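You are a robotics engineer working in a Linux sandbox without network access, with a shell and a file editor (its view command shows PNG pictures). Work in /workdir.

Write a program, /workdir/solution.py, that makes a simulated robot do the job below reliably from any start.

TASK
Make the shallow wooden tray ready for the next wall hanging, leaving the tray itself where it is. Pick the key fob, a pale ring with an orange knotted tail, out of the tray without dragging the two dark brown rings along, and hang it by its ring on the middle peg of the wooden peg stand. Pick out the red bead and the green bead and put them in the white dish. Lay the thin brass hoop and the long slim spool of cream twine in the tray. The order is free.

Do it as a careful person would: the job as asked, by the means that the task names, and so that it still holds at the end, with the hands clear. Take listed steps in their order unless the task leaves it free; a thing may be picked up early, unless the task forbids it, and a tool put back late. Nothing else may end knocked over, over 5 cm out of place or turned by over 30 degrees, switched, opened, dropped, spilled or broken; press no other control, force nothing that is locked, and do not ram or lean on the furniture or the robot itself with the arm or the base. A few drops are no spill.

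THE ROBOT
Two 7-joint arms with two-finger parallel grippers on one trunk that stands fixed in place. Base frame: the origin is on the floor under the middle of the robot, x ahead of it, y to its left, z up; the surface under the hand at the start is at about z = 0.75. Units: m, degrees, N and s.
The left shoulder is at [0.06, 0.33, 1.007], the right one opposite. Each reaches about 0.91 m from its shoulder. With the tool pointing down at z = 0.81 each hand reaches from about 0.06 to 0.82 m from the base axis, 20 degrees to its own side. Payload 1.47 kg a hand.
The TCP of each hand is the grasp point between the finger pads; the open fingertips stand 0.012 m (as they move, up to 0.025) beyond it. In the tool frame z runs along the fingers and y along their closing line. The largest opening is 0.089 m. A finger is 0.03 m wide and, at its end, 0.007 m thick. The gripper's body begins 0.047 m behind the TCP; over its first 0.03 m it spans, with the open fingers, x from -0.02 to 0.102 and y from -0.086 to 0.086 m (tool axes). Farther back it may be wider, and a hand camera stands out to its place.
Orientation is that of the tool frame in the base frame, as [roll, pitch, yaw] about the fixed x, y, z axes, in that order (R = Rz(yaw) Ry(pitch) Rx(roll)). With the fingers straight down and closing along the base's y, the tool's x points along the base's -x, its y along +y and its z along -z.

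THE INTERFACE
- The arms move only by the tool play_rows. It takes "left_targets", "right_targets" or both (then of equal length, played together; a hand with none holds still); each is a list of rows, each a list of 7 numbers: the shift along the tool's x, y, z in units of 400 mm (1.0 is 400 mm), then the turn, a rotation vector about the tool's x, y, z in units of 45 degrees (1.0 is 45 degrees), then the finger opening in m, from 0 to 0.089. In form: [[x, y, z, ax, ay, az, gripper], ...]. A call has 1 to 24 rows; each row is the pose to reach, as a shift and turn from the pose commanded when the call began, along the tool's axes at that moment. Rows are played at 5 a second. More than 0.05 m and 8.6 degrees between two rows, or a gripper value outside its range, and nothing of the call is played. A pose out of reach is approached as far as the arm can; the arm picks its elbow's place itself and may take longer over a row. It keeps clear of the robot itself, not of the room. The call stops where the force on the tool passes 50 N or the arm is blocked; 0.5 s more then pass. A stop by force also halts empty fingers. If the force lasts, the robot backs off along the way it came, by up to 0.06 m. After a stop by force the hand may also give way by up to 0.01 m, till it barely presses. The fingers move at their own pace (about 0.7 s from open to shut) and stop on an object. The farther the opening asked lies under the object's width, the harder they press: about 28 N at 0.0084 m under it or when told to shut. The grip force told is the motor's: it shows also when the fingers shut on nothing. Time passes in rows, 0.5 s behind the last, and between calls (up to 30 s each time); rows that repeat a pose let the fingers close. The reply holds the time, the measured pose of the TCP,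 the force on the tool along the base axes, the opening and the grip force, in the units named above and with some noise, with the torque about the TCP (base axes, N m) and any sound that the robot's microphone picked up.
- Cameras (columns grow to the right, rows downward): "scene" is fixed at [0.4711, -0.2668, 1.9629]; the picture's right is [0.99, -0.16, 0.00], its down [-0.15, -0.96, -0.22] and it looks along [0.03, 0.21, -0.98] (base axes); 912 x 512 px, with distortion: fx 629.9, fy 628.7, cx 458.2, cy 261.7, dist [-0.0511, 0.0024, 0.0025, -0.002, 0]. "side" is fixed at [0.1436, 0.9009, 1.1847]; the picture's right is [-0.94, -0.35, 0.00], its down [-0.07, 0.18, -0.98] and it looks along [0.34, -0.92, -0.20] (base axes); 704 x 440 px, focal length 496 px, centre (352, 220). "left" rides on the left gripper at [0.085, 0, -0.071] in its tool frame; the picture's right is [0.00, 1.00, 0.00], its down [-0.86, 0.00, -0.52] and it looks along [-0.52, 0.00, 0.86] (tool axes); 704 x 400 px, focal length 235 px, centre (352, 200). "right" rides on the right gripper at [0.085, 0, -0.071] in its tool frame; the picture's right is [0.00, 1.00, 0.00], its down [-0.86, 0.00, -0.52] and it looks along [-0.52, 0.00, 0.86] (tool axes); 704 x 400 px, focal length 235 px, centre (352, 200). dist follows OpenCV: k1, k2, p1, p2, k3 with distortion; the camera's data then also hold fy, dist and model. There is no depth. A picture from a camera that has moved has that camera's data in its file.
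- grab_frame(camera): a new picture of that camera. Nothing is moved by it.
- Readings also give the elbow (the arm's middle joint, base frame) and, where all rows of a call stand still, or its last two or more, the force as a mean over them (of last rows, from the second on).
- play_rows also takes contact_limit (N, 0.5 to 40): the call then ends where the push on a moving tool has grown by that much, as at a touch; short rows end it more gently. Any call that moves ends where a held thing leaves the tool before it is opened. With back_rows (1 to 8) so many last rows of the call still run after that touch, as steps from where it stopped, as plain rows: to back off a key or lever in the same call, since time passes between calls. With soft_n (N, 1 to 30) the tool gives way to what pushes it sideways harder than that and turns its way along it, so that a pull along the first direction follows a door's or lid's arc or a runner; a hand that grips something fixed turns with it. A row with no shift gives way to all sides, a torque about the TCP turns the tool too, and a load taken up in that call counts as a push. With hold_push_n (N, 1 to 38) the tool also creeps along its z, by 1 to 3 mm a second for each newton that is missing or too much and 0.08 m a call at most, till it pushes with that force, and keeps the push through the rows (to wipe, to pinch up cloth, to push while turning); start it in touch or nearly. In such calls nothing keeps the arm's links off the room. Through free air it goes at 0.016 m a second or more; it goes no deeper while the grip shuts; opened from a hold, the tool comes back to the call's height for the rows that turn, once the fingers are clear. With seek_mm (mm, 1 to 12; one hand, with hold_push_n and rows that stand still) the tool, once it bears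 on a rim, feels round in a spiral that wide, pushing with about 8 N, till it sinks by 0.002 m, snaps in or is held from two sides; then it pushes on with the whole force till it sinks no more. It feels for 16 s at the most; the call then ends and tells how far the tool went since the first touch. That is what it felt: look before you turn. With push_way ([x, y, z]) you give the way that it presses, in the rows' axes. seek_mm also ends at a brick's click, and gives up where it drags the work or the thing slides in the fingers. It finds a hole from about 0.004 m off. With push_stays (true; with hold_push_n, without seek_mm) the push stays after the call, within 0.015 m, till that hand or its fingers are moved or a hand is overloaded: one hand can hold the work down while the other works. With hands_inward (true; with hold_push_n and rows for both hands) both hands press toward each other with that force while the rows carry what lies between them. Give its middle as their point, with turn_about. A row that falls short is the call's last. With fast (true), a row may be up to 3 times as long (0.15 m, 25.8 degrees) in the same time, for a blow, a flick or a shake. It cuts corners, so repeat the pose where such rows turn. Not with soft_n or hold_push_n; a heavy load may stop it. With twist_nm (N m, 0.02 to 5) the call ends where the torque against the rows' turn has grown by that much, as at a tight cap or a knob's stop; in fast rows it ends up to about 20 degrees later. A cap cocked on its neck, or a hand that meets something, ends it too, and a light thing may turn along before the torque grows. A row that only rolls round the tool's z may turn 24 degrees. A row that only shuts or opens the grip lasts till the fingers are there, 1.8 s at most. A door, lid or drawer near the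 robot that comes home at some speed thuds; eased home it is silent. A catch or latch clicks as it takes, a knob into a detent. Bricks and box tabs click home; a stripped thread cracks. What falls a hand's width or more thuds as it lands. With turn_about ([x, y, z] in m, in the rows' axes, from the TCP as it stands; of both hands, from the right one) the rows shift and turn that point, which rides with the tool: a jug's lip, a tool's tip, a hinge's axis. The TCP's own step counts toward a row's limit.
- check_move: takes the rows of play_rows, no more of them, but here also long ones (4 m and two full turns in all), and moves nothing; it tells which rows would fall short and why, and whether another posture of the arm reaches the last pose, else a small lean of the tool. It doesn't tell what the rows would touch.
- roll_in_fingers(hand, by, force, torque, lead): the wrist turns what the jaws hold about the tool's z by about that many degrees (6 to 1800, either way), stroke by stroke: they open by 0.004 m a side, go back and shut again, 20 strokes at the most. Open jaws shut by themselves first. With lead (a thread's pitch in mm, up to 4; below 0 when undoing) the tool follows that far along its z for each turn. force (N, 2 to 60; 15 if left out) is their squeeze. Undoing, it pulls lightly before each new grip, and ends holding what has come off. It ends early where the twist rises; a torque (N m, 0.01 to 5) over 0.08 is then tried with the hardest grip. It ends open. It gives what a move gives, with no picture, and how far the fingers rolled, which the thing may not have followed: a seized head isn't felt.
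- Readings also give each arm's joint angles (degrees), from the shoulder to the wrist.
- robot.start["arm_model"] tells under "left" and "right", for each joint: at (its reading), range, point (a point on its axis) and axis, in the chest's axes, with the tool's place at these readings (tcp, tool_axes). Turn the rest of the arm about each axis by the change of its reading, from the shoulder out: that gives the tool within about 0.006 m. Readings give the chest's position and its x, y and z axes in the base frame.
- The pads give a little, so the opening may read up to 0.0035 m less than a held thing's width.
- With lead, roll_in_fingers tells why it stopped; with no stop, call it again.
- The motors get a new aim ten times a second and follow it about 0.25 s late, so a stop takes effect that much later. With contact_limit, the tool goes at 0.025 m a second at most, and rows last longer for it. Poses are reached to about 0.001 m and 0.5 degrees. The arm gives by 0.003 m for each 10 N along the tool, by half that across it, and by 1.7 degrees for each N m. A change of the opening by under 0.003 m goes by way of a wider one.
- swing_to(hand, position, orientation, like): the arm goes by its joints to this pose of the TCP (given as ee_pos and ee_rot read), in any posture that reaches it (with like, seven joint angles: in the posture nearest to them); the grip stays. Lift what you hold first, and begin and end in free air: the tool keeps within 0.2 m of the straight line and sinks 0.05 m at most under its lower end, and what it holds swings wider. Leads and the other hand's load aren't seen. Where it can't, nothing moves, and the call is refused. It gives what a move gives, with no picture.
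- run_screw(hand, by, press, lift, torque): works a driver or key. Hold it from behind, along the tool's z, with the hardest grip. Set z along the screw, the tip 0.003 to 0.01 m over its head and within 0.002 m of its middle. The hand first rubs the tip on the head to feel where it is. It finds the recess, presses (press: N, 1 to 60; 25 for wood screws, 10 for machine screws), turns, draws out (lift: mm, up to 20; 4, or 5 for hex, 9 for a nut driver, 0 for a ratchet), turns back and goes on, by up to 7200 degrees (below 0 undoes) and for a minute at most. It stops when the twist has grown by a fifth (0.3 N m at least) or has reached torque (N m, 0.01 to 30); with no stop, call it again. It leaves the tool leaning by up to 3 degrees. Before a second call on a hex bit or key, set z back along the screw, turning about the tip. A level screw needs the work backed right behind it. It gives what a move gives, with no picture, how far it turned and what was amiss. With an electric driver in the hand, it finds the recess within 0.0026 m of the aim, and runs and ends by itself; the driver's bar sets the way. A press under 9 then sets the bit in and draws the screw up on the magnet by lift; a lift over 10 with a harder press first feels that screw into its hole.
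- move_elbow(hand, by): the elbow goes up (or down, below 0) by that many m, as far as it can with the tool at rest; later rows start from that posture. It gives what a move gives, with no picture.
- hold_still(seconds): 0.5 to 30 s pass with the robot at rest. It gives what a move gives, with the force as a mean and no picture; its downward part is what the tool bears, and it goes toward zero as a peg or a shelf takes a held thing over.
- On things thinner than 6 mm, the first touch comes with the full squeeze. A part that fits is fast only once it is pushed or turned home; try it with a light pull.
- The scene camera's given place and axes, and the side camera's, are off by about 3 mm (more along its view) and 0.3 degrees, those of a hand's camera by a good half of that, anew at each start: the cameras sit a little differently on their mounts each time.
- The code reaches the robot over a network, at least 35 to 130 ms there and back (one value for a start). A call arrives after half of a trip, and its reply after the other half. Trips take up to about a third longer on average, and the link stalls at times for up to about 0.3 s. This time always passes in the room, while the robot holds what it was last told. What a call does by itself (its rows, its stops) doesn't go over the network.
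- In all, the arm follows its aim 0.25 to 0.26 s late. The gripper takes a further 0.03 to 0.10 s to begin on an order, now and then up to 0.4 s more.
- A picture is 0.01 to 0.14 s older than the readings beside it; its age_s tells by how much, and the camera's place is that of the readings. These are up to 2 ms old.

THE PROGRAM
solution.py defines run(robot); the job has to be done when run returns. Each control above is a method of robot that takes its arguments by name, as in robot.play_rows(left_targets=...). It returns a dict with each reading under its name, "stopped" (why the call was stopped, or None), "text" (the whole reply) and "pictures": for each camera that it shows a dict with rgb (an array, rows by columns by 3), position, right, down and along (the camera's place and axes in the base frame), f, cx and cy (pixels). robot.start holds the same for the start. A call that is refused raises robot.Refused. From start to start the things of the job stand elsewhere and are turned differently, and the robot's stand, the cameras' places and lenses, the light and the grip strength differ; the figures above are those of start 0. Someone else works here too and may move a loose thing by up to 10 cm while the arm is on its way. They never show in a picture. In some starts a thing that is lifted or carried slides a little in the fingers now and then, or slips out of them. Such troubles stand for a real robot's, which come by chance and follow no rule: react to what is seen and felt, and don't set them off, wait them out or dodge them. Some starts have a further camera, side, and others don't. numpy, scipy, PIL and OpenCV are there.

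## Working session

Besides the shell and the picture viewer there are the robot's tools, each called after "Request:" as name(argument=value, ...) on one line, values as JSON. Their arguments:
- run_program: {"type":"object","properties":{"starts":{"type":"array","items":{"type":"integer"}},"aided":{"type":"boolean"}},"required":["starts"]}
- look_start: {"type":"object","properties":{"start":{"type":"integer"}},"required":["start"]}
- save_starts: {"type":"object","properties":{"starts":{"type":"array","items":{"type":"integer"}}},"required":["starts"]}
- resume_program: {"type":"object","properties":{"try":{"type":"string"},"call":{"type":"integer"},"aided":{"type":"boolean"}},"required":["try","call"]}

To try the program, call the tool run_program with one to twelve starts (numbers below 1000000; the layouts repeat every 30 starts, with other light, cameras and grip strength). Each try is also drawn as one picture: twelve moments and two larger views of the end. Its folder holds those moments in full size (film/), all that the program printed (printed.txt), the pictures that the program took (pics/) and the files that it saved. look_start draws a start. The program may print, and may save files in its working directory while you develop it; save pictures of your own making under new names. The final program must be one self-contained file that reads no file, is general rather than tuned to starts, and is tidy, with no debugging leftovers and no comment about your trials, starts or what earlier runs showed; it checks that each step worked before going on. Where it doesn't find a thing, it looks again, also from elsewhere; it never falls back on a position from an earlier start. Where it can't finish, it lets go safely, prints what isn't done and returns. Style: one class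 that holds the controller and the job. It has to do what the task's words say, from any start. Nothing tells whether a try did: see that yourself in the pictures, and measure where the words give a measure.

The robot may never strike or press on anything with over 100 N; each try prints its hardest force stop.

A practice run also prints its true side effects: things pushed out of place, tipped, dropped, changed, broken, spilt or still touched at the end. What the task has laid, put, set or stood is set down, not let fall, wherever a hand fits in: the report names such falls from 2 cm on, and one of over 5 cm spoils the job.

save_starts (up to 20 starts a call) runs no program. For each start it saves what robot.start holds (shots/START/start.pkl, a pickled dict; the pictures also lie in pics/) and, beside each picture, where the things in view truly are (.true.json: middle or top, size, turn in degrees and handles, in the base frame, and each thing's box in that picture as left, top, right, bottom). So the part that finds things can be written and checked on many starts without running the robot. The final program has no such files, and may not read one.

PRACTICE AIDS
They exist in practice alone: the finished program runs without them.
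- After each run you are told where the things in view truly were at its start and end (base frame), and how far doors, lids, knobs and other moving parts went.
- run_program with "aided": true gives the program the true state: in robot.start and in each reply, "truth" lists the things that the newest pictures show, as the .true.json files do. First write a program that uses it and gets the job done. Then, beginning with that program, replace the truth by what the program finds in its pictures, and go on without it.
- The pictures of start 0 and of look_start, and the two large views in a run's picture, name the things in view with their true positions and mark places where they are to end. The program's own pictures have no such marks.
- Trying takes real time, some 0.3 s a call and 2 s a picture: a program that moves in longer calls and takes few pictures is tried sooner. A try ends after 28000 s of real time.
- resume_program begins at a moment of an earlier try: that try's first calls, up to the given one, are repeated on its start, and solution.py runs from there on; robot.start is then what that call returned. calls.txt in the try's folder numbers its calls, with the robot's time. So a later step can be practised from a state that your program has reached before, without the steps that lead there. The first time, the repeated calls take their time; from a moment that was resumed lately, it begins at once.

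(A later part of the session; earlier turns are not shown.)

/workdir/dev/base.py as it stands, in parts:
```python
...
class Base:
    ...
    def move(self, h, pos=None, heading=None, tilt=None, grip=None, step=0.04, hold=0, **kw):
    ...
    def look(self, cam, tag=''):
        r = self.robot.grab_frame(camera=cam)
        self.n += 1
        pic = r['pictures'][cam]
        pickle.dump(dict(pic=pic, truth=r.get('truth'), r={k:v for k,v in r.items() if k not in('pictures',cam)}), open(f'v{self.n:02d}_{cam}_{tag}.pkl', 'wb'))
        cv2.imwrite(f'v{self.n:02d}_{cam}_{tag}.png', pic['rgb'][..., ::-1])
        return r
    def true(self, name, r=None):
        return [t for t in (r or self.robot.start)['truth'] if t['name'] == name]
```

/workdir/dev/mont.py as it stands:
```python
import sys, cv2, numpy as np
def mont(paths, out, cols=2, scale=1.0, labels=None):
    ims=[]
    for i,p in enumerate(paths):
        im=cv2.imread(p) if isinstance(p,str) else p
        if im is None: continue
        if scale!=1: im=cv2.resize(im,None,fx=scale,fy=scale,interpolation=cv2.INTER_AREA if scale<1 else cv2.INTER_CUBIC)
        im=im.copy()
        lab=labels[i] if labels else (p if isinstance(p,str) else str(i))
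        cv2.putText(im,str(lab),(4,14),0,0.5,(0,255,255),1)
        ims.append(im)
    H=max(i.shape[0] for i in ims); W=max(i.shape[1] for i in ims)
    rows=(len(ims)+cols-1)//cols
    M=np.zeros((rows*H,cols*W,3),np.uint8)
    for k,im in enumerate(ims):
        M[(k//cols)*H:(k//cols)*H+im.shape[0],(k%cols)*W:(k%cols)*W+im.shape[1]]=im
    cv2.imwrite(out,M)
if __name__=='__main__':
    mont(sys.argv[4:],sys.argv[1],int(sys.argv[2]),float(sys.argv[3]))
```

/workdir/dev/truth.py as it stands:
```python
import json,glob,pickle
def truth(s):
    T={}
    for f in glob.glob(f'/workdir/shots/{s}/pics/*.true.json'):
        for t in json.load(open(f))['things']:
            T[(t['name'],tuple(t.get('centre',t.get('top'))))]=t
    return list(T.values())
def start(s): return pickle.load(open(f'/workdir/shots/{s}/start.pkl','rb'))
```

Request:
run_program(starts=[0], aided=true)

```text
start 0: the program ran to its end; ended at 115 s after 94 calls; force stops 0; side effects: none; picture: runs/004_start0/film.png
truly, at the start (base frame, m): knotted key fob middle [0.381, 0.094, 0.761], turned -179.0 degrees; middle peg top [0.725, -0.13, 1.138], turned -90.0 degrees; wooden bead middle [0.307, 0.062, 0.767], turned 91.0 degrees; bead dish middle [0.56, -0.03, 0.767], turned 90.0 degrees; wooden bead middle [0.306, 0.127, 0.767], turned 91.0 degrees; brass hoop middle [0.436, -0.297, 0.752], turned -6.0 degrees; ring tray top [0.347, 0.053, 0.755], turned 91.0 degrees; twine spool middle [0.714, 0.32, 0.77], turned -124.0 degrees; ring tray middle [0.347, 0.053, 0.763], turned 91.0 degrees; small wooden ring middle [0.389, -0.026, 0.761], turned 91.0 degrees; large wooden ring middle [0.313, -0.023, 0.761], turned 91.0 degrees
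truly, at the end (base frame, m): knotted key fob middle [0.729, -0.127, 1.079], turned -91.0 degrees; middle peg top [0.725, -0.13, 1.138], turned -90.0 degrees; wooden bead middle [0.596, -0.014, 0.766], turned 114.0 degrees; bead dish middle [0.56, -0.03, 0.767], turned 90.0 degrees; wooden bead middle [0.538, -0.06, 0.766], turned 110.0 degrees; brass hoop middle [0.435, -0.299, 0.752], turned -5.0 degrees; ring tray top [0.347, 0.053, 0.755], turned 91.0 degrees; twine spool middle [0.344, 0.085, 0.775], turned -142.0 degrees; ring tray middle [0.347, 0.053, 0.763], turned 91.0 degrees; small wooden ring middle [0.389, -0.026, 0.761], turned 91.0 degrees; large wooden ring middle [0.313, -0.023, 0.761], turned 91.0 degrees; working cord middle [0.42, 0.421, 0.752]; working cord middle [0.427, 0.413, 0.752]; working cord middle [0.412, 0.429, 0.752]; working cord middle [0.436, 0.414, 0.752]; working cord middle [0.403, 0.438, 0.752]
truly, parts that move: phone side button slides from 0 (shut) to 1 (open) mm: -0 at the start, -0 to -0 on the way, -0 at the end
, 10.4, 11.4, 121.4, -3.2, 48.1, 23.1] stop None pics [] 1.8s
[('brass hoop', [0.435, -0.299, 0.752], -5.0, 0)]
t=91.3 right to [ 0.4 -0.4  1.1] [0. 0.] err [4.6 0.6 1. ] rot 0.4 w 0.0161 F [-0.2, 0.0, -0.7] j [14.2, -25.6, -19.3, 117.9, -8.3, 86.9, -2.9] stop None pics [] 2.3s
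t=94.2 left to [0.714 0.32  0.87 ] [-34.   0.] err [-0.5  0.8 -0.1] rot 0.4 w 0.0559 F [-0.7, -0.1, 0.1] j [8.3, 42.4, -11.4, 72.9, 8.6, 65.6, -37.4] stop None pics [] 1.9s
t=95.3 left to [0.714 0.32  0.795] [-34.   0.] err [ 0.4 -0.9 -0.6] rot 0.3 w 0.0559 F [-0.6, -0.4, -0.6] j [8.2, 47.8, -10.3, 76.4, 8.8, 56.6, -37.8] stop None pics [] 1.1s
t=97.3 left to [0.714  0.32   0.7821] [-34.   0.] err [0.6 0.  1.5] rot 0.2 w 0.0559 F [1.0, 0.0, 0.0] j [7.7, 48.7, -9.9, 76.6, 9.2, 55.4, -38.3] stop None pics [] 1.3s
t=98.6 left to [0.7146 0.32   0.7836] [-34.   0.] err [0.  0.6 0.3] rot 0.2 w 0.0383 F [0.2, 0.2, 0.4] j [7.9, 48.5, -10.1, 76.9, 9.1, 55.2, -37.8] stop None pics [] 8.3s
27.3
t=100.1 left to [0.714 0.32  0.88 ] [-34.   0.] err [ 0.6  0.1 -1.1] rot 0.3 w 0.0383 F [-0.2, -0.2, -0.2] j [7.8, 41.8, -10.4, 72.2, 7.4, 66.4, -36.8] stop None pics [] 5.4s
[('twine spool', [0.715, 0.32, 0.865], -122.0, 90)]
t=104.0 left to [0.3484 0.087  0.88  ] [-52.   0.] err [1.1 1.1 2.2] rot 0.3 w 0.0383 F [0.2, 0.2, -0.2] j [35.0, -10.7, 4.7, 143.4, 1.5, 47.4, -13.3] stop None pics [] 21.8s
[('twine spool', [0.35, 0.088, 0.868], -135.0, 90)]
t=105.6 left to [0.3484 0.087  0.8   ] [-52.   0.] err [-0.5 -0.1  1.2] rot 0.4 w 0.0383 F [0.1, 0.3, -0.7] j [34.7, 0.6, 5.5, 147.8, -0.1, 31.5, -12.1] stop None pics [] 7.8s
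t=107.8 left to [0.3484 0.087  0.775 ] [-52.   0.] err [-1.3  0.4 14.1] rot 0.1 w 0.0383 F [-0.4, 0.8, -0.2] j [34.6, 2.6, 5.5, 148.4, -0.4, 28.9, -11.5] stop stopped in row 8 (left hand): the force on the tool changed by as much as was asked; the commanded pose now lies on the row's line, as far along as the tool got pics [] 5.9s
t=109.9 left to [0.3471 0.0874 0.7891] [-52.   0.] err [-0.9  0.2 -0.3] rot 0.1 w 0.052 F [-0.3, -1.2, 0.6] j [34.6, 2.4, 5.6, 148.6, -0.3, 28.9, -11.5] stop None pics [] 7.6s
t=111.2 left to [0.3484 0.087  0.92  ] [-52.   0.] err [0.9 0.1 0.3] rot 0.2 w 0.052 F [0.3, 0.4, 0.2] j [34.2, -14.3, 5.6, 139.9, 1.5, 54.5, -13.2] stop None pics [] 2.7s
[('twine spool', [0.344, 0.085, 0.775], -142.0, 90)]
t=114.8 left to [0.4 0.4 1.1] [0. 0.] err [ 0.8 -1.7 -0.7] rot 0.3 w 0.052 F [-0.1, 0.8, 0.9] j [8.3, -26.2, -14.7, 119.4, -6.6, 85.9, -4.5] stop None pics [] 3.5s
```

```bash
cd /workdir; grep -v '^\(left\|right\|chest\)' runs/004_start0/printed.txt | sed 's/ j \[[^]]*\]//; s/pics \[\]//; s/the force on the tool changed.*got//' | head -90; ls runs/004_start0/*.png | wc -l; python3 dev/mont.py dev/m1.png 3 0.9 $(ls runs/004_start0/v*_right*.png | head -18); python3 dev/mont.py dev/m2.png 3 0.9 $(ls runs/004_start0/v*_right*.png | tail -n +19) runs/004_start0/v*_left*.png runs/004_start0/v*side*.png
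```

```text
t=6.1 left to [0.4  0.42 1.1 ] [0. 0.] err [-1.  -0.9 -1.3] rot 0.2 w 0.0889 F [-0.2, -0.1, 0.8] stop None  1.7s
t=12.0 right to [ 0.4 -0.1  1.1] [0. 0.] err [-0.1  0.1  0. ] rot 0.3 w 0.089 F [-0.1, 0.3, 0.0] stop None  1.0s
t=14.2 right to [0.307 0.062 0.85 ] [1. 0.] err [ 0.9  0.5 -0.1] rot 0.3 w 0.0448 F [0.1, 0.8, -0.1] stop None  1.6s
t=15.5 right to [0.307  0.062  0.7839] [1. 0.] err [-2.6 -0.5 -0. ] rot 0.3 w 0.0448 F [-0.1, -0.3, 1.1] stop None  1.0s
t=16.8 right to [0.3044 0.0615 0.7839] [1. 0.] err [0.5 0.3 0.3] rot 0.3 w 0.0246 F [0.8, -0.5, 0.4] stop None  1.4s
27.8
t=17.7 right to [0.307 0.062 0.85 ] [1. 0.] err [ 2.1 -0.5 -0.5] rot 0.3 w 0.0246 F [-0.5, -0.4, -0.4] stop None  1.6s
t=20.2 right to [ 0.594 -0.014  0.85 ] [10.  0.] err [-0.4  1.6 -1.4] rot 0.7 w 0.0237 F [-0.6, 0.0, 0.2] stop None  3.9s
t=21.5 right to [ 0.594 -0.014  0.795] [10.  0.] err [-0.3 -2.  -0.2] rot 0.6 w 0.0237 F [-0.9, -0.1, -1.0] stop None  2.2s
t=23.8 right to [ 0.594 -0.014  0.775] [10.  0.] err [-0.2 -0.7  6.8] rot 0.2 w 0.0237 F [0.3, 0.6, -0.1] stop stopped in row 9 (right hand):   2.7s
t: 23.8
stopped in row 9 (right hand): 
t=25.1 right to [ 0.5938 -0.0147  0.7818] [10.  0.] err [-0.4 -0.1 -0.2] rot 0.2 w 0.0314 F [0.1, -0.2, 0.2] stop None  1.9s
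t=26.2 right to [ 0.594 -0.014  0.86 ] [10.  0.] err [-0.8  1.9  2.1] rot 0.5 w 0.0314 F [-0.6, -0.6, 0.9] stop None  0.8s
t=28.6 right to [0.306 0.127 0.85 ] [1. 0.] err [ 0.6 -1.  -2.9] rot 0.5 w 0.0447 F [-0.3, -0.3, 0.6] stop None  2.2s
t=29.6 right to [0.306  0.127  0.7839] [1. 0.] err [ 0.4 -0.7  2.3] rot 0.3 w 0.0447 F [-1.1, 0.6, 1.3] stop None  1.2s
t=30.9 right to [0.3064 0.1263 0.7862] [1. 0.] err [ 0.   0.3 -1.1] rot 0.5 w 0.0244 F [-1.1, 0.5, 0.3] stop None  1.7s
27.5
t=32.1 right to [0.306 0.127 0.85 ] [1. 0.] err [0.7 0.7 1.3] rot 0.5 w 0.0244 F [-0.1, 0.1, -0.5] stop None  1.7s
t=34.4 right to [ 0.538 -0.06   0.85 ] [40.  0.] err [-0.2 -0.8 -1.2] rot 0.4 w 0.024 F [0.2, 0.2, 0.4] stop None  3.8s
t=35.5 right to [ 0.538 -0.06   0.795] [40.  0.] err [-1.8  1.   0.9] rot 0.5 w 0.024 F [-0.1, -0.6, 0.2] stop None  1.5s
t=37.6 right to [ 0.538 -0.06   0.775] [40.  0.] err [0.3 0.2 7.9] rot 0.4 w 0.024 F [0.2, 0.1, 0.2] stop stopped in row 8 (right hand):   4.1s
t: 37.6
stopped in row 8 (right hand): 
t=38.9 right to [ 0.5383 -0.0598  0.7829] [40.  0.] err [-0.2  0.3 -0.4] rot 0.3 w 0.0315 F [1.0, -0.4, -0.2] stop None  1.5s
t=39.9 right to [ 0.538 -0.06   0.86 ] [40.  0.] err [-0.1  0.4 -0.1] rot 0.3 w 0.0315 F [-0.2, -0.1, 0.6] stop None  1.0s
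t=44.3 right to [0.3809 0.101  0.85  ] [-89.   0.] err [ 0.1 -1.5 -0.1] rot 0.1 w 0.0346 F [0.2, -0.3, 0.0] stop None  3.4s
t=45.4 right to [0.3809 0.101  0.79  ] [-89.   0.] err [-0.2  1.5  1.5] rot 0.2 w 0.0346 F [-0.4, -1.1, 0.6] stop None  1.0s
t=47.3 right to [0.3809 0.101  0.77  ] [-89.   0.] err [-0.6 -1.3 10.6] rot 0.4 w 0.0346 F [-1.4, 0.1, 0.4] stop stopped in row 7 (right hand):   2.6s
t=48.1 right to [0.3809 0.101  0.7816] [-89.   0.] err [ 0.7  0.5 -0.1] rot 0.2 w 0.0346 F [-0.8, -0.4, 0.3] stop None  0.9s
t=48.9 right to [0.3816 0.1015 0.7815] [-89.   0.] err [ 0.  -0.2 -0.1] rot 0.4 w 0.0109 F [0.8, 0.3, -0.4] stop None  0.9s
27.5
t=50.1 right to [0.3809 0.101  0.86  ] [-89.   0.] err [ 1.1  0.4 -0.2] rot 0.1 w 0.0081 F [0.3, 0.7, 0.0] stop None  1.8s
[('knotted key fob', [0.382, 0.093, 0.839], -179.0, 1)]
t=53.4 right to [ 0.475 -0.13   1.   ] [0. 0.] err [-1.6  1.2  0.4] rot 0.5 w 0.0081 F [-0.1, 0.5, 0.5] stop None  5.0s
t=56.5 right to [ 0.575 -0.13   1.091] [ 0 90] err [ 0.1 -0.7 -0.4] rot 0.4 w 0.0081 F [0.7, -0.4, 0.2] stop None  5.2s
[('knotted key fob', [0.596, -0.131, 1.099], -90.0, 91)]
t=58.0 right to [ 0.648 -0.13   1.091] [ 0 90] err [-0.2 -1.7  0.3] rot 0.3 w 0.0081 F [-0.2, 1.1, -1.5] stop None  1.8s
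t=61.1 right to [ 0.709 -0.13   1.088] [ 0 90] err [-0.9  1.  -0.7] rot 0.4 w 0.0081 F [0.3, 0.2, -0.8] stop None  4.4s
t=63.4 right to [ 0.709 -0.13   1.068] [ 0 90] err [ 0.9 -0.4  9.6] rot 0.3 w 0.0081 F [0.7, -1.0, 0.4] stop stopped in row 8 (right hand):   3.1s
[('knotted key fob', [0.73, -0.13, 1.08], -90.0, 91)]
t=65.0 right to [ 0.7099 -0.1304  1.0776] [ 0 90] err [-0.4  0.7 -0.5] rot 0.3 w 0.0501 F [0.3, 0.8, 0.0] stop None  2.0s
t=66.9 right to [ 0.605 -0.13   1.08 ] [ 0 90] err [1.3 1.2 0.6] rot 0.2 w 0.0501 F [-0.2, 0.6, -0.1] stop None  2.2s
[('knotted key fob', [0.729, -0.127, 1.079], -91.0, 89)]
t=71.1 right to [ 0.445 -0.23   1.05 ] [0 0] err [-1.8 -2.4  1.8] rot 0.5 w 0.0501 F [-0.5, -1.1, 0.7] stop None  3.8s
t=72.9 right to [ 0.436 -0.356  0.85 ] [0 0] err [ 2.2 -1.5 -1.9] rot 0.3 w 0.0253 F [0.7, 0.2, -0.1] stop None  1.9s
t=74.1 right to [ 0.436 -0.356  0.785] [0 0] err [-2.7 -0.3 -0.8] rot 0.3 w 0.0253 F [0.0, 0.2, 0.5] stop None  1.1s
t=76.1 right to [ 0.436 -0.356  0.765] [0 0] err [ 0.   1.1 10.1] rot 0.4 w 0.0253 F [-0.9, 0.6, 0.6] stop stopped in row 7 (right hand):   1.7s
t=76.9 right to [ 0.436  -0.356   0.7756] [0 0] err [-0.4 -0.6  1. ] rot 0.3 w 0.0253 F [0.3, 0.0, 0.8] stop None  0.7s
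t=77.7 right to [ 0.4356 -0.3566  0.7766] [0 0] err [ 0.7 -0.3  1.6] rot 0.1 w 0.0 F [-0.6, 0.0, 3.3] stop None  1.0s
22.2
t=78.6 right to [ 0.436 -0.356  0.85 ] [0 0] err [  1.6  -0.3 -50.7] rot 0.6 w 0.0 F [0.3, 0.1, 2.3] stop stopped in row 2 (right hand): the held thing left the tool; the commanded pose is now the measured one  1.4s
[('brass hoop', [0.435, -0.299, 0.752], -5.0, 0)]
t=81.7 right to [0.3645 0.0542 0.85  ] [31.  0.] err [-3.8  2.3 -1.6] rot 0.6 w 0.0 F [-0.4, -0.2, 0.3] stop None  2.8s
[('brass hoop', [0.435, -0.299, 0.752], -5.0, 0)]
t=83.1 right to [0.3645 0.0542 0.79  ] [31.  0.] err [ 0.7 -0.6 -1.5] rot 0.6 w 0.0 F [-0.3, -0.7, -0.4] stop None  1.4s
t=84.9 right to [0.3645 0.0542 0.77  ] [31.  0.] err [ 0.  -0.2 10.3] rot 0.2 w 0.0 F [0.0, -0.6, 0.3] stop stopped in row 6 (right hand):   2.5s
t=85.7 right to [0.3645 0.054  0.7803] [31.  0.] err [0.3 0.6 0.8] rot 0.2 w 0.0155 F [-0.8, 0.5, 1.8] stop None  1.8s
t=87.0 right to [0.3645 0.0542 0.87  ] [31.  0.] err [-1.  -1.8  0.2] rot 0.5 w 0.0161 F [0.5, -0.9, 0.4] stop None  1.8s
[('brass hoop', [0.435, -0.299, 0.752], -5.0, 0)]
t=91.3 right to [ 0.4 -0.4  1.1] [0. 0.] err [4.6 0.6 1. ] rot 0.4 w 0.0161 F [-0.2, 0.0, -0.7] stop None  2.3s
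t=94.2 left to [0.714 0.32  0.87 ] [-34.   0.] err [-0.5  0.8 -0.1] rot 0.4 w 0.0559 F [-0.7, -0.1, 0.1] stop None  1.9s
t=95.3 left to [0.714 0.32  0.795] [-34.   0.] err [ 0.4 -0.9 -0.6] rot 0.3 w 0.0559 F [-0.6, -0.4, -0.6] stop None  1.1s
t=97.3 left to [0.714  0.32   0.7821] [-34.   0.] err [0.6 0.  1.5] rot 0.2 w 0.0559 F [1.0, 0.0, 0.0] stop None  1.3s
t=98.6 left to [0.7146 0.32   0.7836] [-34.   0.] err [0.  0.6 0.3] rot 0.2 w 0.0383 F [0.2, 0.2, 0.4] stop None  8.3s
27.3
t=100.1 left to [0.714 0.32  0.88 ] [-34.   0.] err [ 0.6  0.1 -1.1] rot 0.3 w 0.0383 F [-0.2, -0.2, -0.2] stop None  5.4s
[('twine spool', [0.715, 0.32, 0.865], -122.0, 90)]
t=104.0 left to [0.3484 0.087  0.88  ] [-52.   0.] err [1.1 1.1 2.2] rot 0.3 w 0.0383 F [0.2, 0.2, -0.2] stop None  21.8s
[('twine spool', [0.35, 0.088, 0.868], -135.0, 90)]
t=105.6 left to [0.3484 0.087  0.8   ] [-52.   0.] err [-0.5 -0.1  1.2] rot 0.4 w 0.0383 F [0.1, 0.3, -0.7] stop None  7.8s
t=107.8 left to [0.3484 0.087  0.775 ] [-52.   0.] err [-1.3  0.4 14.1] rot 0.1 w 0.0383 F [-0.4, 0.8, -0.2] stop stopped in row 8 (left hand):   5.9s
t=109.9 left to [0.3471 0.0874 0.7891] [-52.   0.] err [-0.9  0.2 -0.3] rot 0.1 w 0.052 F [-0.3, -1.2, 0.6] stop None  7.6s
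t=111.2 left to [0.3484 0.087  0.92  ] [-52.   0.] err [0.9 0.1 0.3] rot 0.2 w 0.052 F [0.3, 0.4, 0.2] stop None  2.7s
[('twine spool', [0.344, 0.085, 0.775], -142.0, 90)]
t=114.8 left to [0.4 0.4 1.1] [0. 0.] err [ 0.8 -1.7 -0.7] rot 0.3 w 0.052 F [-0.1, 0.8, 0.9] stop None  3.5s
36
```

View /workdir/dev/m1.png

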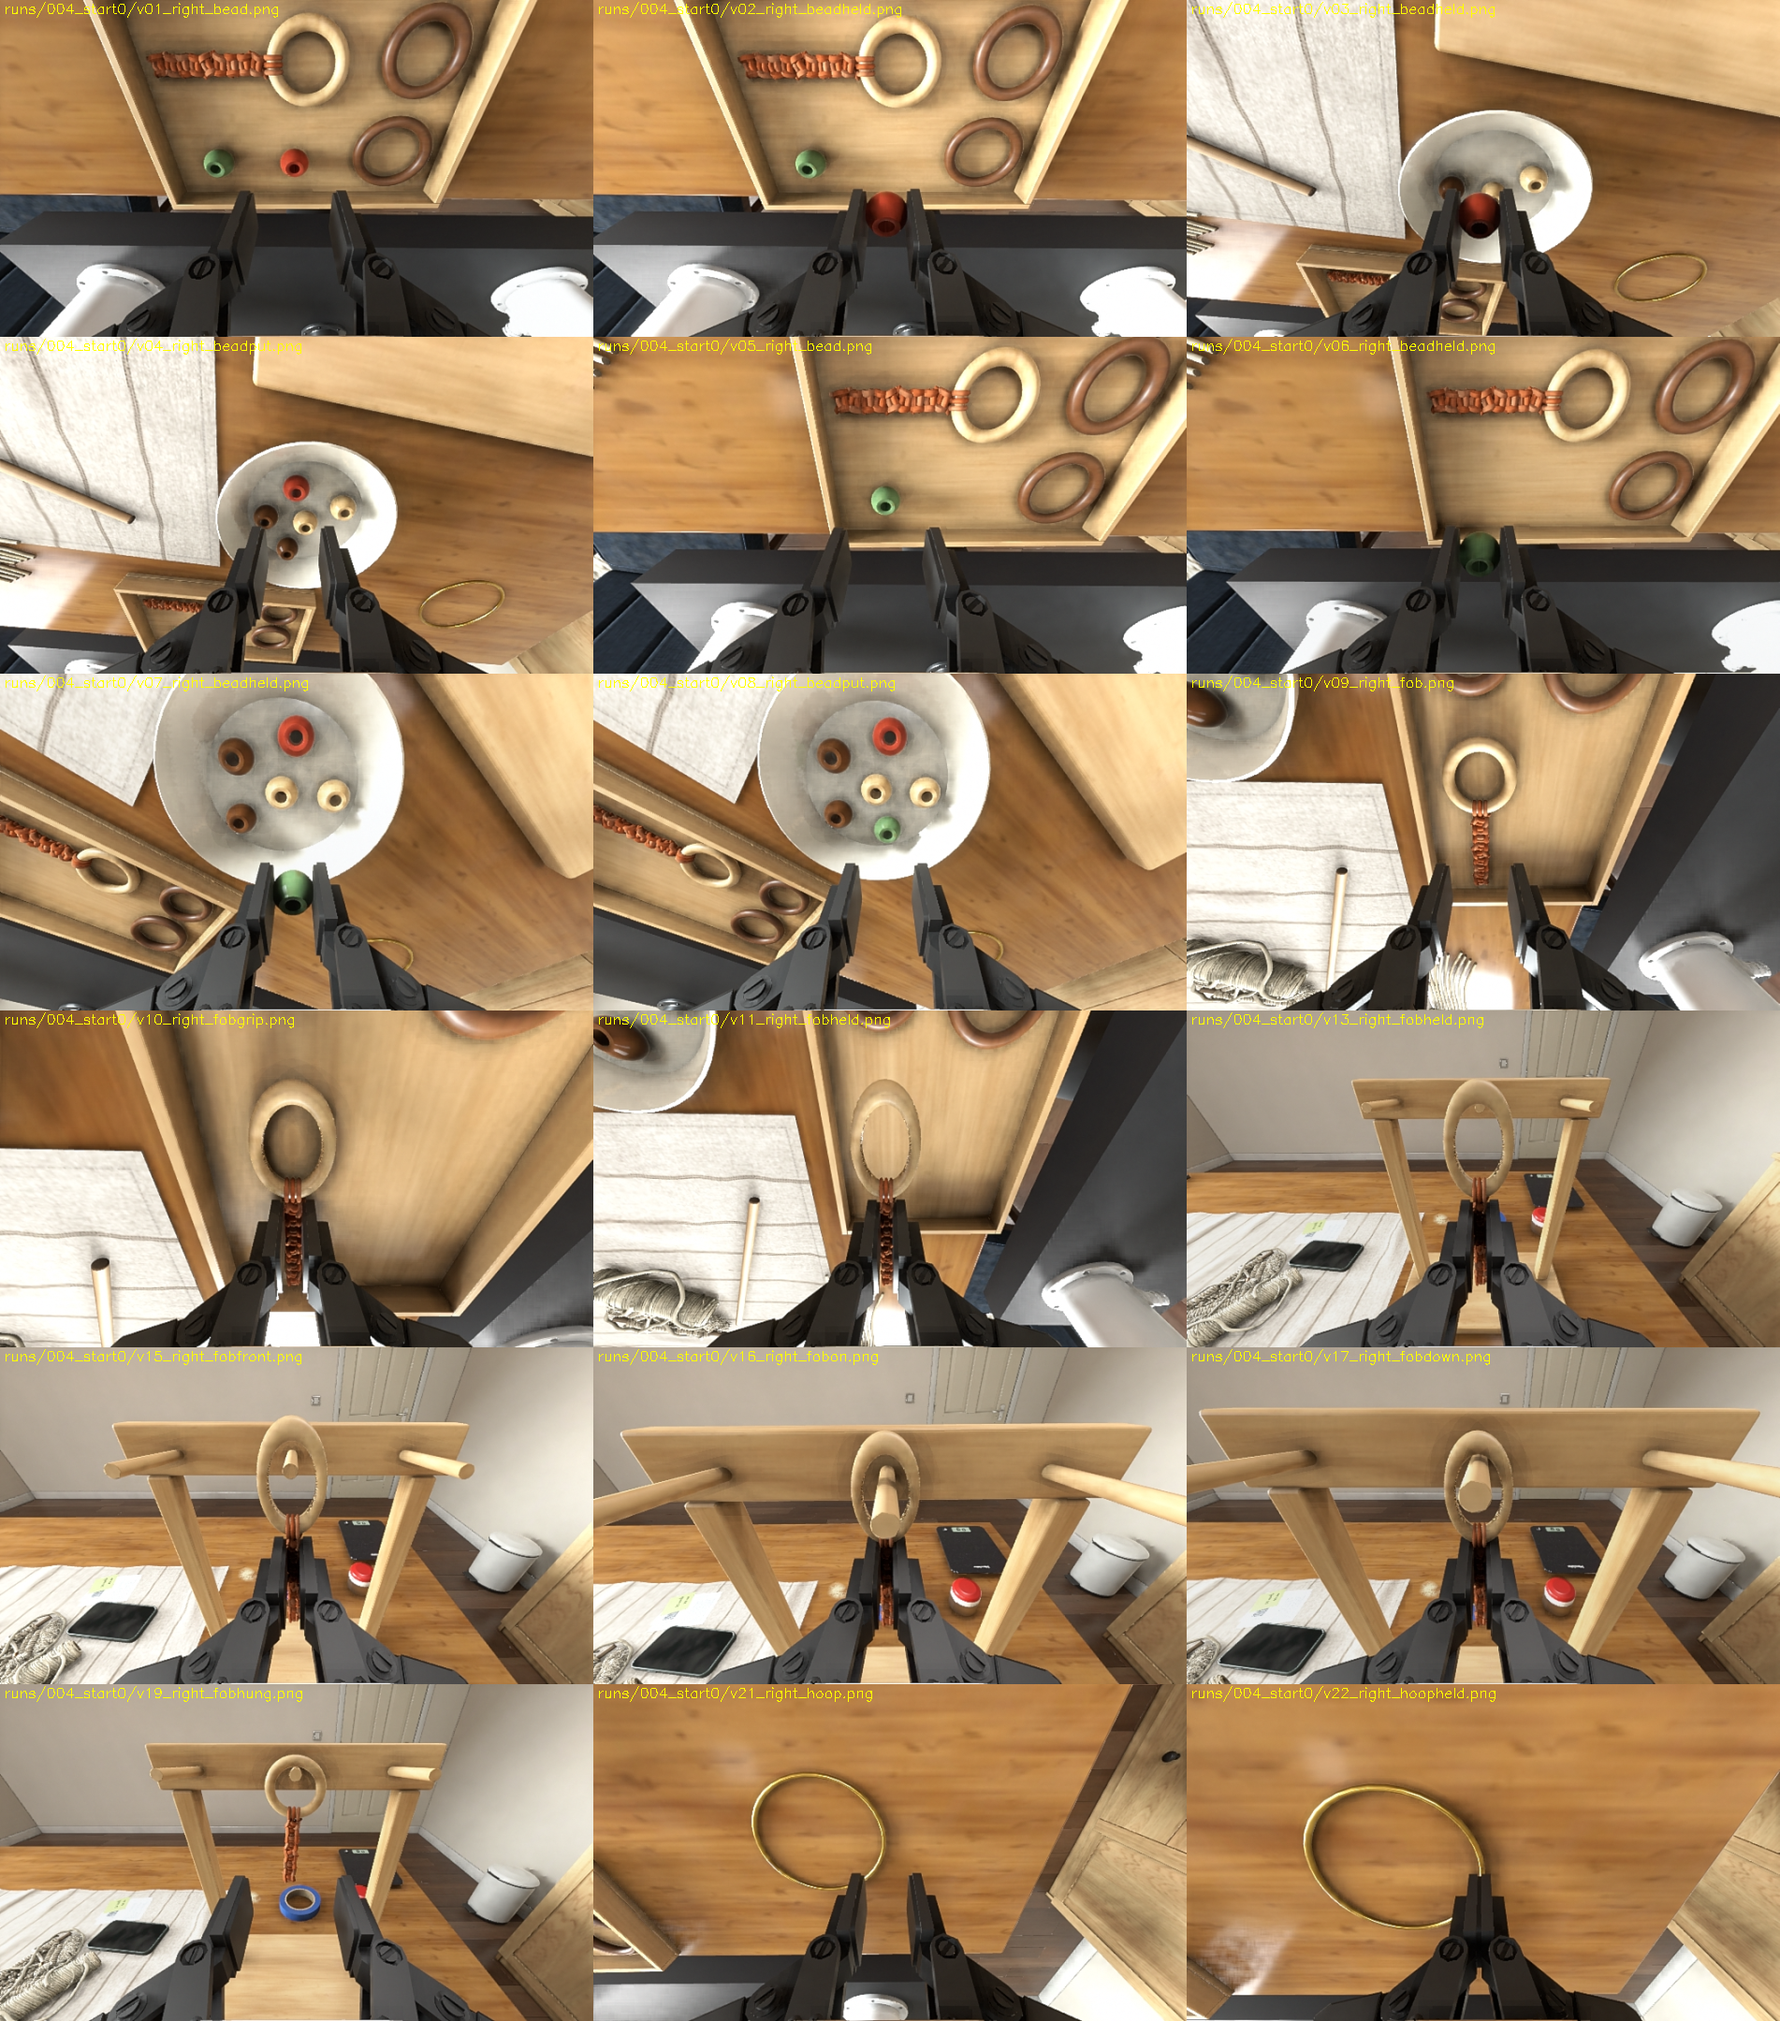

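View /workdir/dev/m2.png

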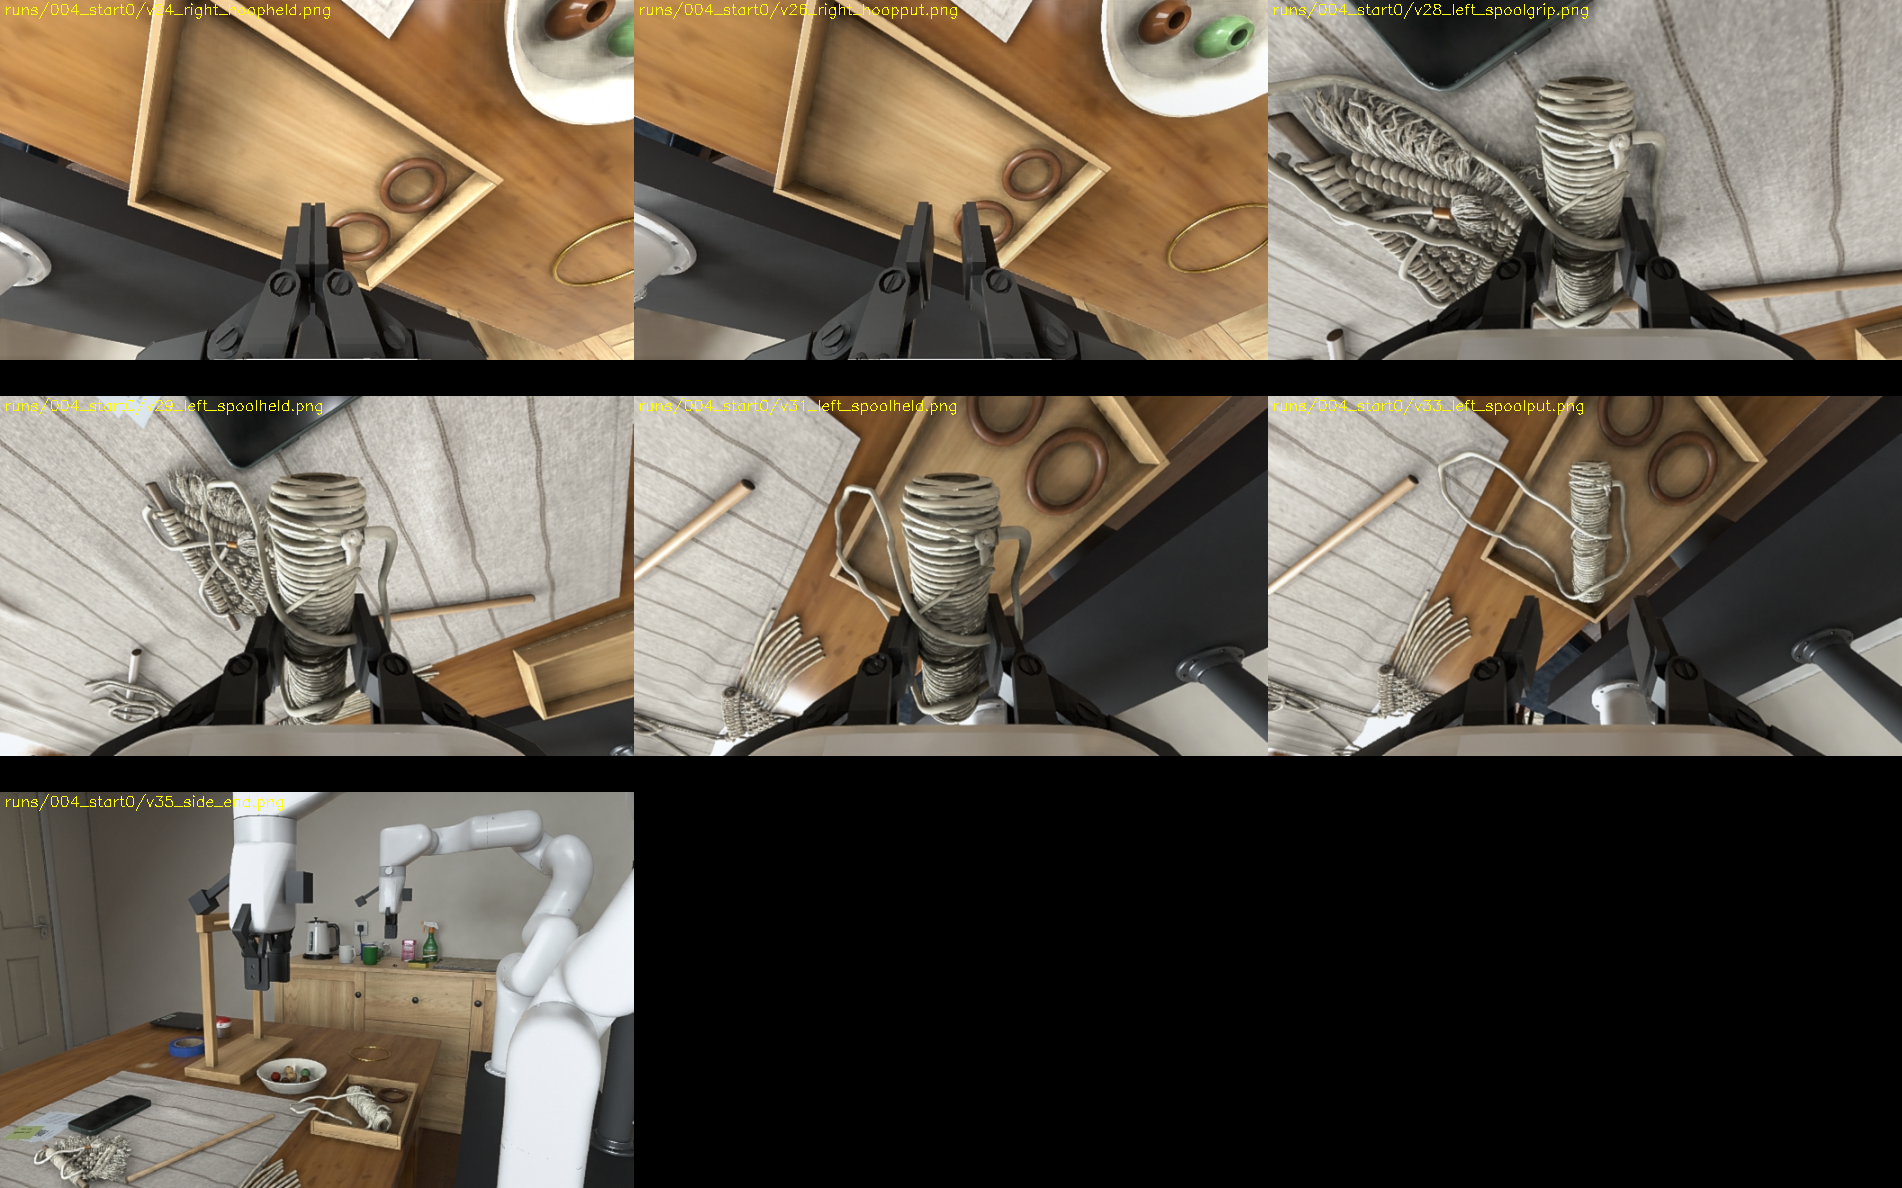

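```bash
cd /workdir; python3 - <<'E'
import sys; sys.path.insert(0,'dev')
from truth import *
import numpy as np
for s in range(0,40,3):
    d=start(s)
    print(s,[(c,p['f'],p['cx'],p['cy'],p['rgb'].shape[:2],'dist' in p) for c,p in d['pictures'].items() if c!='side'], np.round(d['pictures']['right']['position']-d['right_ee_pos'],4), d['pictures']['right']['along'])
E
cat dev/base.py > solution.py; cat >> solution.py <<'E'

def tip(w): return math.sqrt(0.055**2-(w/2-0.009)**2)-0.030
def u(a): return np.array([math.cos(math.radians(a)), math.sin(math.radians(a)), 0])
def wrap(a, c): return (a - c + 180) % 360 - 180 + c
def at(p, z): return np.array([p[0], p[1], z])
def run(robot):
    b = Base(robot)
    T = [t for t in b.true('ring tray') if 'centre' in t][0]
    tray = np.array(T['centre']); ty = T['yaw']
    hoop = np.array(b.true('brass hoop')[0]['centre'])
    fob = b.true('knotted key fob')[0]
    def show(name):
        r = b.look(h, name.split()[-1]); print([ (t['name'], t.get('centre'), t['yaw'], t.get('tilt'), t['size']) for t in r['truth'] if t['name']==name])
        return np.array([t for t in r['truth'] if t['name']==name][0]['centre'])
    def still(grip, n=4, **kw):
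        b.grip[h]=grip
        b.last = robot.play_rows(right_targets=[[0,0,0,0,0,0,grip]]*n, **kw)
        r=b.last; print('still', grip, kw, r['t'], r['right_ee_pos'], r['right_width'], r['right_grip_force'], r['right_force'], r['stopped'])
    b.move('left', [0.40, 0.42, 1.1], 0)
    h = 'right'
    b.move(h, [0.40, -0.2, 1.1], 0)
    for mode in range(4):
        hd = [0, 30, 0, 90][mode]
        g = hoop + 0.059*u(hd-90)
        b.move(h, at(g, 0.80), hd, grip=0.02, hold=1)
        b.move(h, at(g, 0.765), contact_limit=2, step=0.002)
        if mode == 0: still(0.0)
        if mode == 1: still(0.02, 3, hold_push_n=3); still(0.0, 5, hold_push_n=3)
        if mode == 2: still(0.02, 3, hold_push_n=6); still(0.0, 5)
        if mode == 3: still(0.0, 5, hold_push_n=2)
        b.move(h, at(g, 0.82), hold=1, step=0.015)
        show('brass hoop')
        b.move(h, heading=hd+40); b.move(h, heading=hd)
        show('brass hoop')
        b.move(h, at(g, 0.765), contact_limit=2, step=0.004)
        still(0.015)
        b.move(h, at(g, 0.83))
        hoop = show('brass hoop')
    hd = wrap(fob['yaw'] + 90, 55)
    ring = np.array(fob['centre']) + 0.041*u(hd)
    g = ring - 0.048*u(hd)
    b.move(h, at(g, 0.85), hd, grip=0.035)
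    print(b.last['text'])
    print(robot.check_move(right_targets=[[0,0,0,0,0,1.0,0.03]]))
    print(robot.check_move(right_targets=[[0,0,0,0,0,0.2,0.03]]))
    b.move(h, at(g, 0.79))
    b.move(h, at(g, 0.77), contact_limit=2, step=0.002)
    for w in [0.012, 0.010, 0.007, 0.0]:
        still(w)
        b.move(h, at(g, 0.81), hold=2)
        still(w)
        show('knotted key fob')
        b.move(h, at(g, 0.77), contact_limit=2, step=0.004)
        still(0.03)
E
```

```text
0 [('scene', 629.9, 458.2, 261.7, (512, 912), True), ('right', 234.9, 352.0, 200.0, (400, 704), False), ('left', 234.9, 352.0, 200.0, (400, 704), False)] [-0.0851 -0.0005  0.0707] [ 0.5171  0.0012 -0.8559]
3 [('scene', 657.5, 458.2, 261.7, (512, 912), True), ('right', 234.9, 352.0, 200.0, (400, 704), False), ('left', 234.9, 352.0, 200.0, (400, 704), False)] [-0.0852  0.0002  0.0702] [ 0.5195  0.0023 -0.8545]
6 [('scene', 570.9, 458.2, 261.7, (512, 912), True), ('right', 234.9, 352.0, 200.0, (400, 704), False), ('left', 234.9, 352.0, 200.0, (400, 704), False)] [-0.0849 -0.0006  0.0702] [ 0.517  -0.0009 -0.856 ]
9 [('scene', 571.2, 458.2, 261.7, (512, 912), True), ('right', 234.9, 352.0, 200.0, (400, 704), False), ('left', 234.9, 352.0, 200.0, (400, 704), False)] [-0.0856 -0.0001  0.0704] [ 5.188e-01 -2.000e-04 -8.549e-01]
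12 [('scene', 584.2, 458.2, 261.7, (512, 912), True), ('right', 234.9, 352.0, 200.0, (400, 704), False), ('left', 234.9, 352.0, 200.0, (400, 704), False)] [-0.0849  0.0006  0.0703] [ 0.5171 -0.0016 -0.8559]
15 [('scene', 592.6, 458.2, 261.7, (512, 912), True), ('right', 234.9, 352.0, 200.0, (400, 704), False), ('left', 234.9, 352.0, 200.0, (400, 704), False)] [-0.0855 -0.0006  0.0702] [ 5.178e-01 -2.000e-04 -8.555e-01]
18 [('scene', 614.1, 458.2, 261.7, (512, 912), True), ('right', 234.9, 352.0, 200.0, (400, 704), False), ('left', 234.9, 352.0, 200.0, (400, 704), False)] [-0.0857 -0.0006  0.0704] [ 5.183e-01  3.000e-04 -8.552e-01]
21 [('scene', 676.7, 458.2, 261.7, (512, 912), True), ('right', 234.9, 352.0, 200.0, (400, 704), False), ('left', 234.9, 352.0, 200.0, (400, 704), False)] [-0.0854 -0.0003  0.0702] [ 5.186e-01  2.000e-04 -8.551e-01]
24 [('scene', 606.1, 458.2, 261.7, (512, 912), True), ('right', 234.9, 352.0, 200.0, (400, 704), False), ('left', 234.9, 352.0, 200.0, (400, 704), False)] [-0.0856 -0.0001  0.0705] [ 0.5164 -0.     -0.8564]
27 [('scene', 577.3, 458.2, 261.7, (512, 912), True), ('right', 234.9, 352.0, 200.0, (400, 704), False), ('left', 234.9, 352.0, 200.0, (400, 704), False)] [-0.0857 -0.0003  0.0704] [ 0.5177  0.0016 -0.8555]
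30 [('scene', 676.7, 458.2, 261.7, (512, 912), True), ('right', 234.9, 352.0, 200.0, (400, 704), False), ('left', 234.9, 352.0, 200.0, (400, 704), False)] [-0.0854  0.0006  0.0704] [ 5.173e-01 -5.000e-04 -8.558e-01]
33 [('scene', 589.1, 458.2, 261.7, (512, 912), True), ('right', 234.9, 352.0, 200.0, (400, 704), False), ('left', 234.9, 352.0, 200.0, (400, 704), False)] [-0.0849  0.0006  0.07  ] [ 0.5183  0.0024 -0.8552]
36 [('scene', 514.7, 458.2, 261.7, (512, 912), True), ('right', 234.9, 352.0, 200.0, (400, 704), False), ('left', 234.9, 352.0, 200.0, (400, 704), False)] [-0.0854  0.0002  0.0705] [ 5.174e-01  1.000e-04 -8.557e-01]
39 [('scene', 552.9, 458.2, 261.7, (512, 912), True), ('right', 234.9, 352.0, 200.0, (400, 704), False), ('left', 234.9, 352.0, 200.0, (400, 704), False)] [-0.0853  0.      0.0702] [ 0.5177  0.0011 -0.8556]
```

Request:
run_program(starts=[0], aided=true)

```text
start 0: the program ran to its end; ended at 128 s after 84 calls; force stops 0; side effects: none; picture: runs/005_start0/film.png
truly, at the start (base frame, m): knotted key fob middle [0.381, 0.094, 0.761], turned -179.0 degrees; middle peg top [0.725, -0.13, 1.138], turned -90.0 degrees; wooden bead middle [0.307, 0.062, 0.767], turned 91.0 degrees; bead dish middle [0.56, -0.03, 0.767], turned 90.0 degrees; wooden bead middle [0.306, 0.127, 0.767], turned 91.0 degrees; brass hoop middle [0.436, -0.297, 0.752], turned -6.0 degrees; ring tray top [0.347, 0.053, 0.755], turned 91.0 degrees; twine spool middle [0.714, 0.32, 0.77], turned -124.0 degrees; ring tray middle [0.347, 0.053, 0.763], turned 91.0 degrees; small wooden ring middle [0.389, -0.026, 0.761], turned 91.0 degrees; large wooden ring middle [0.313, -0.023, 0.761], turned 91.0 degrees
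truly, at the end (base frame, m): knotted key fob middle [0.384, 0.094, 0.761], turned -179.0 degrees; middle peg top [0.725, -0.13, 1.138], turned -90.0 degrees; wooden bead middle [0.307, 0.062, 0.767], turned 91.0 degrees; bead dish middle [0.56, -0.03, 0.767], turned 90.0 degrees; wooden bead middle [0.306, 0.127, 0.767], turned 91.0 degrees; brass hoop middle [0.453, -0.295, 0.752], turned -12.0 degrees; ring tray top [0.347, 0.053, 0.755], turned 91.0 degrees; twine spool middle [0.714, 0.32, 0.77], turned -124.0 degrees; ring tray middle [0.347, 0.053, 0.763], turned 91.0 degrees; small wooden ring middle [0.389, -0.026, 0.761], turned 91.0 degrees; large wooden ring middle [0.314, -0.023, 0.761], turned 91.0 degrees; wooden bead middle [0.522, -0.018, 0.766], turned 90.0 degrees; wooden bead middle [0.56, 0.01, 0.766], turned 90.0 degrees; wooden bead middle [0.56, -0.03, 0.766], turned 90.0 degrees; wooden bead middle [0.584, -0.062, 0.766], turned 90.0 degrees; long dowel middle [0.583, 0.287, 0.756], turned 156.0 degrees
] None
t=106.7 right to [0.3809 0.101  0.81  ] [-89.   0.] err [-0.4 -0.1 -0.1] rot 0.1 w 0.0105 F [0.4, 0.8, -0.4] j [43.7, 24.8, 10.3, 112.0, -6.3, 43.6, 146.5] stop None pics [] 1.7s
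still 0.01 {} 107.7 [0.3804, 0.101, 0.8098] 0.0096 0.2 [-0.3, -0.9, -0.3] stopped in row 3 (right hand): the held thing left the tool; the commanded pose is now the measured one
[('knotted key fob', [0.38, 0.094, 0.761], -179.0, 1, [0.063, 0.142, 0.014])]
t=109.8 right to [0.3809 0.101  0.77  ] [-89.   0.] err [-0.1 -0.4 20.1] rot 0.1 w 0.0096 F [-0.1, 0.9, 0.1] j [44.0, 27.0, 9.8, 112.4, -6.8, 41.1, 146.8] stop stopped in row 7 (right hand): the force on the tool changed by as much as was asked; the commanded pose now lies on the row's line, as far along as the tool got pics [] 1.6s
still 0.03 {} 111.4 [0.3808, 0.1006, 0.7901] 0.03 0.1 [0.2, 0.2, 0.5] None
still 0.007 {} 113.0 [0.3808, 0.1009, 0.7904] 0.0077 0.0 [-0.1, 0.8, -0.1] None
t=114.2 right to [0.3809 0.101  0.81  ] [-89.   0.] err [-0.6  0.4 -0.5] rot 0.1 w 0.0077 F [-0.4, -0.3, 0.5] j [43.9, 24.9, 10.1, 112.0, -6.1, 43.6, 146.5] stop None pics [] 0.7s
still 0.007 {} 115.5 [0.3803, 0.1013, 0.8094] 0.0077 0.2 [-0.4, 0.4, 0.5] None
[('knotted key fob', [0.381, 0.094, 0.761], -179.0, 1, [0.063, 0.142, 0.014])]
t=117.7 right to [0.3809 0.101  0.77  ] [-89.   0.] err [ 0.7 -0.1 20. ] rot 0.1 w 0.0077 F [0.5, -1.1, 0.3] j [44.2, 27.1, 9.6, 112.2, -6.6, 41.2, 146.7] stop stopped in row 7 (right hand): the force on the tool changed by as much as was asked; the commanded pose now lies on the row's line, as far along as the tool got pics [] 2.6s
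still 0.03 {} 119.2 [0.3816, 0.1009, 0.7901] 0.0297 0.1 [0.3, 0.7, 0.0] None
still 0.0 {} 121.0 [0.3816, 0.1009, 0.7901] 0.0 22.9 [-0.3, -0.3, -0.1] None
t=122.2 right to [0.3809 0.101  0.81  ] [-89.   0.] err [ 0.   0.4 -0.6] rot 0.2 w 0.0 F [-0.3, -0.2, 0.0] j [44.1, 24.9, 9.9, 112.0, -6.0, 43.5, 146.3] stop None pics [] 1.5s
still 0.0 {} 123.6 [0.3809, 0.1014, 0.8092] 0.0 22.8 [-0.2, 0.6, 0.2] None
[('knotted key fob', [0.382, 0.094, 0.761], -179.0, 1, [0.063, 0.142, 0.014])]
t=125.7 right to [0.3809 0.101  0.77  ] [-89.   0.] err [-0.5  0.6 19.6] rot 0.2 w 0.0 F [-0.6, -0.4, 0.5] j [44.6, 27.2, 9.4, 112.2, -6.5, 41.2, 146.9] stop stopped in row 7 (right hand): the force on the tool changed by as much as was asked; the commanded pose now lies on the row's line, as far along as the tool got pics [] 2.1s
still 0.03 {} 127.5 [0.3798, 0.1008, 0.7894] 0.03 0.0 [-0.1, -1.3, -0.1] None
```

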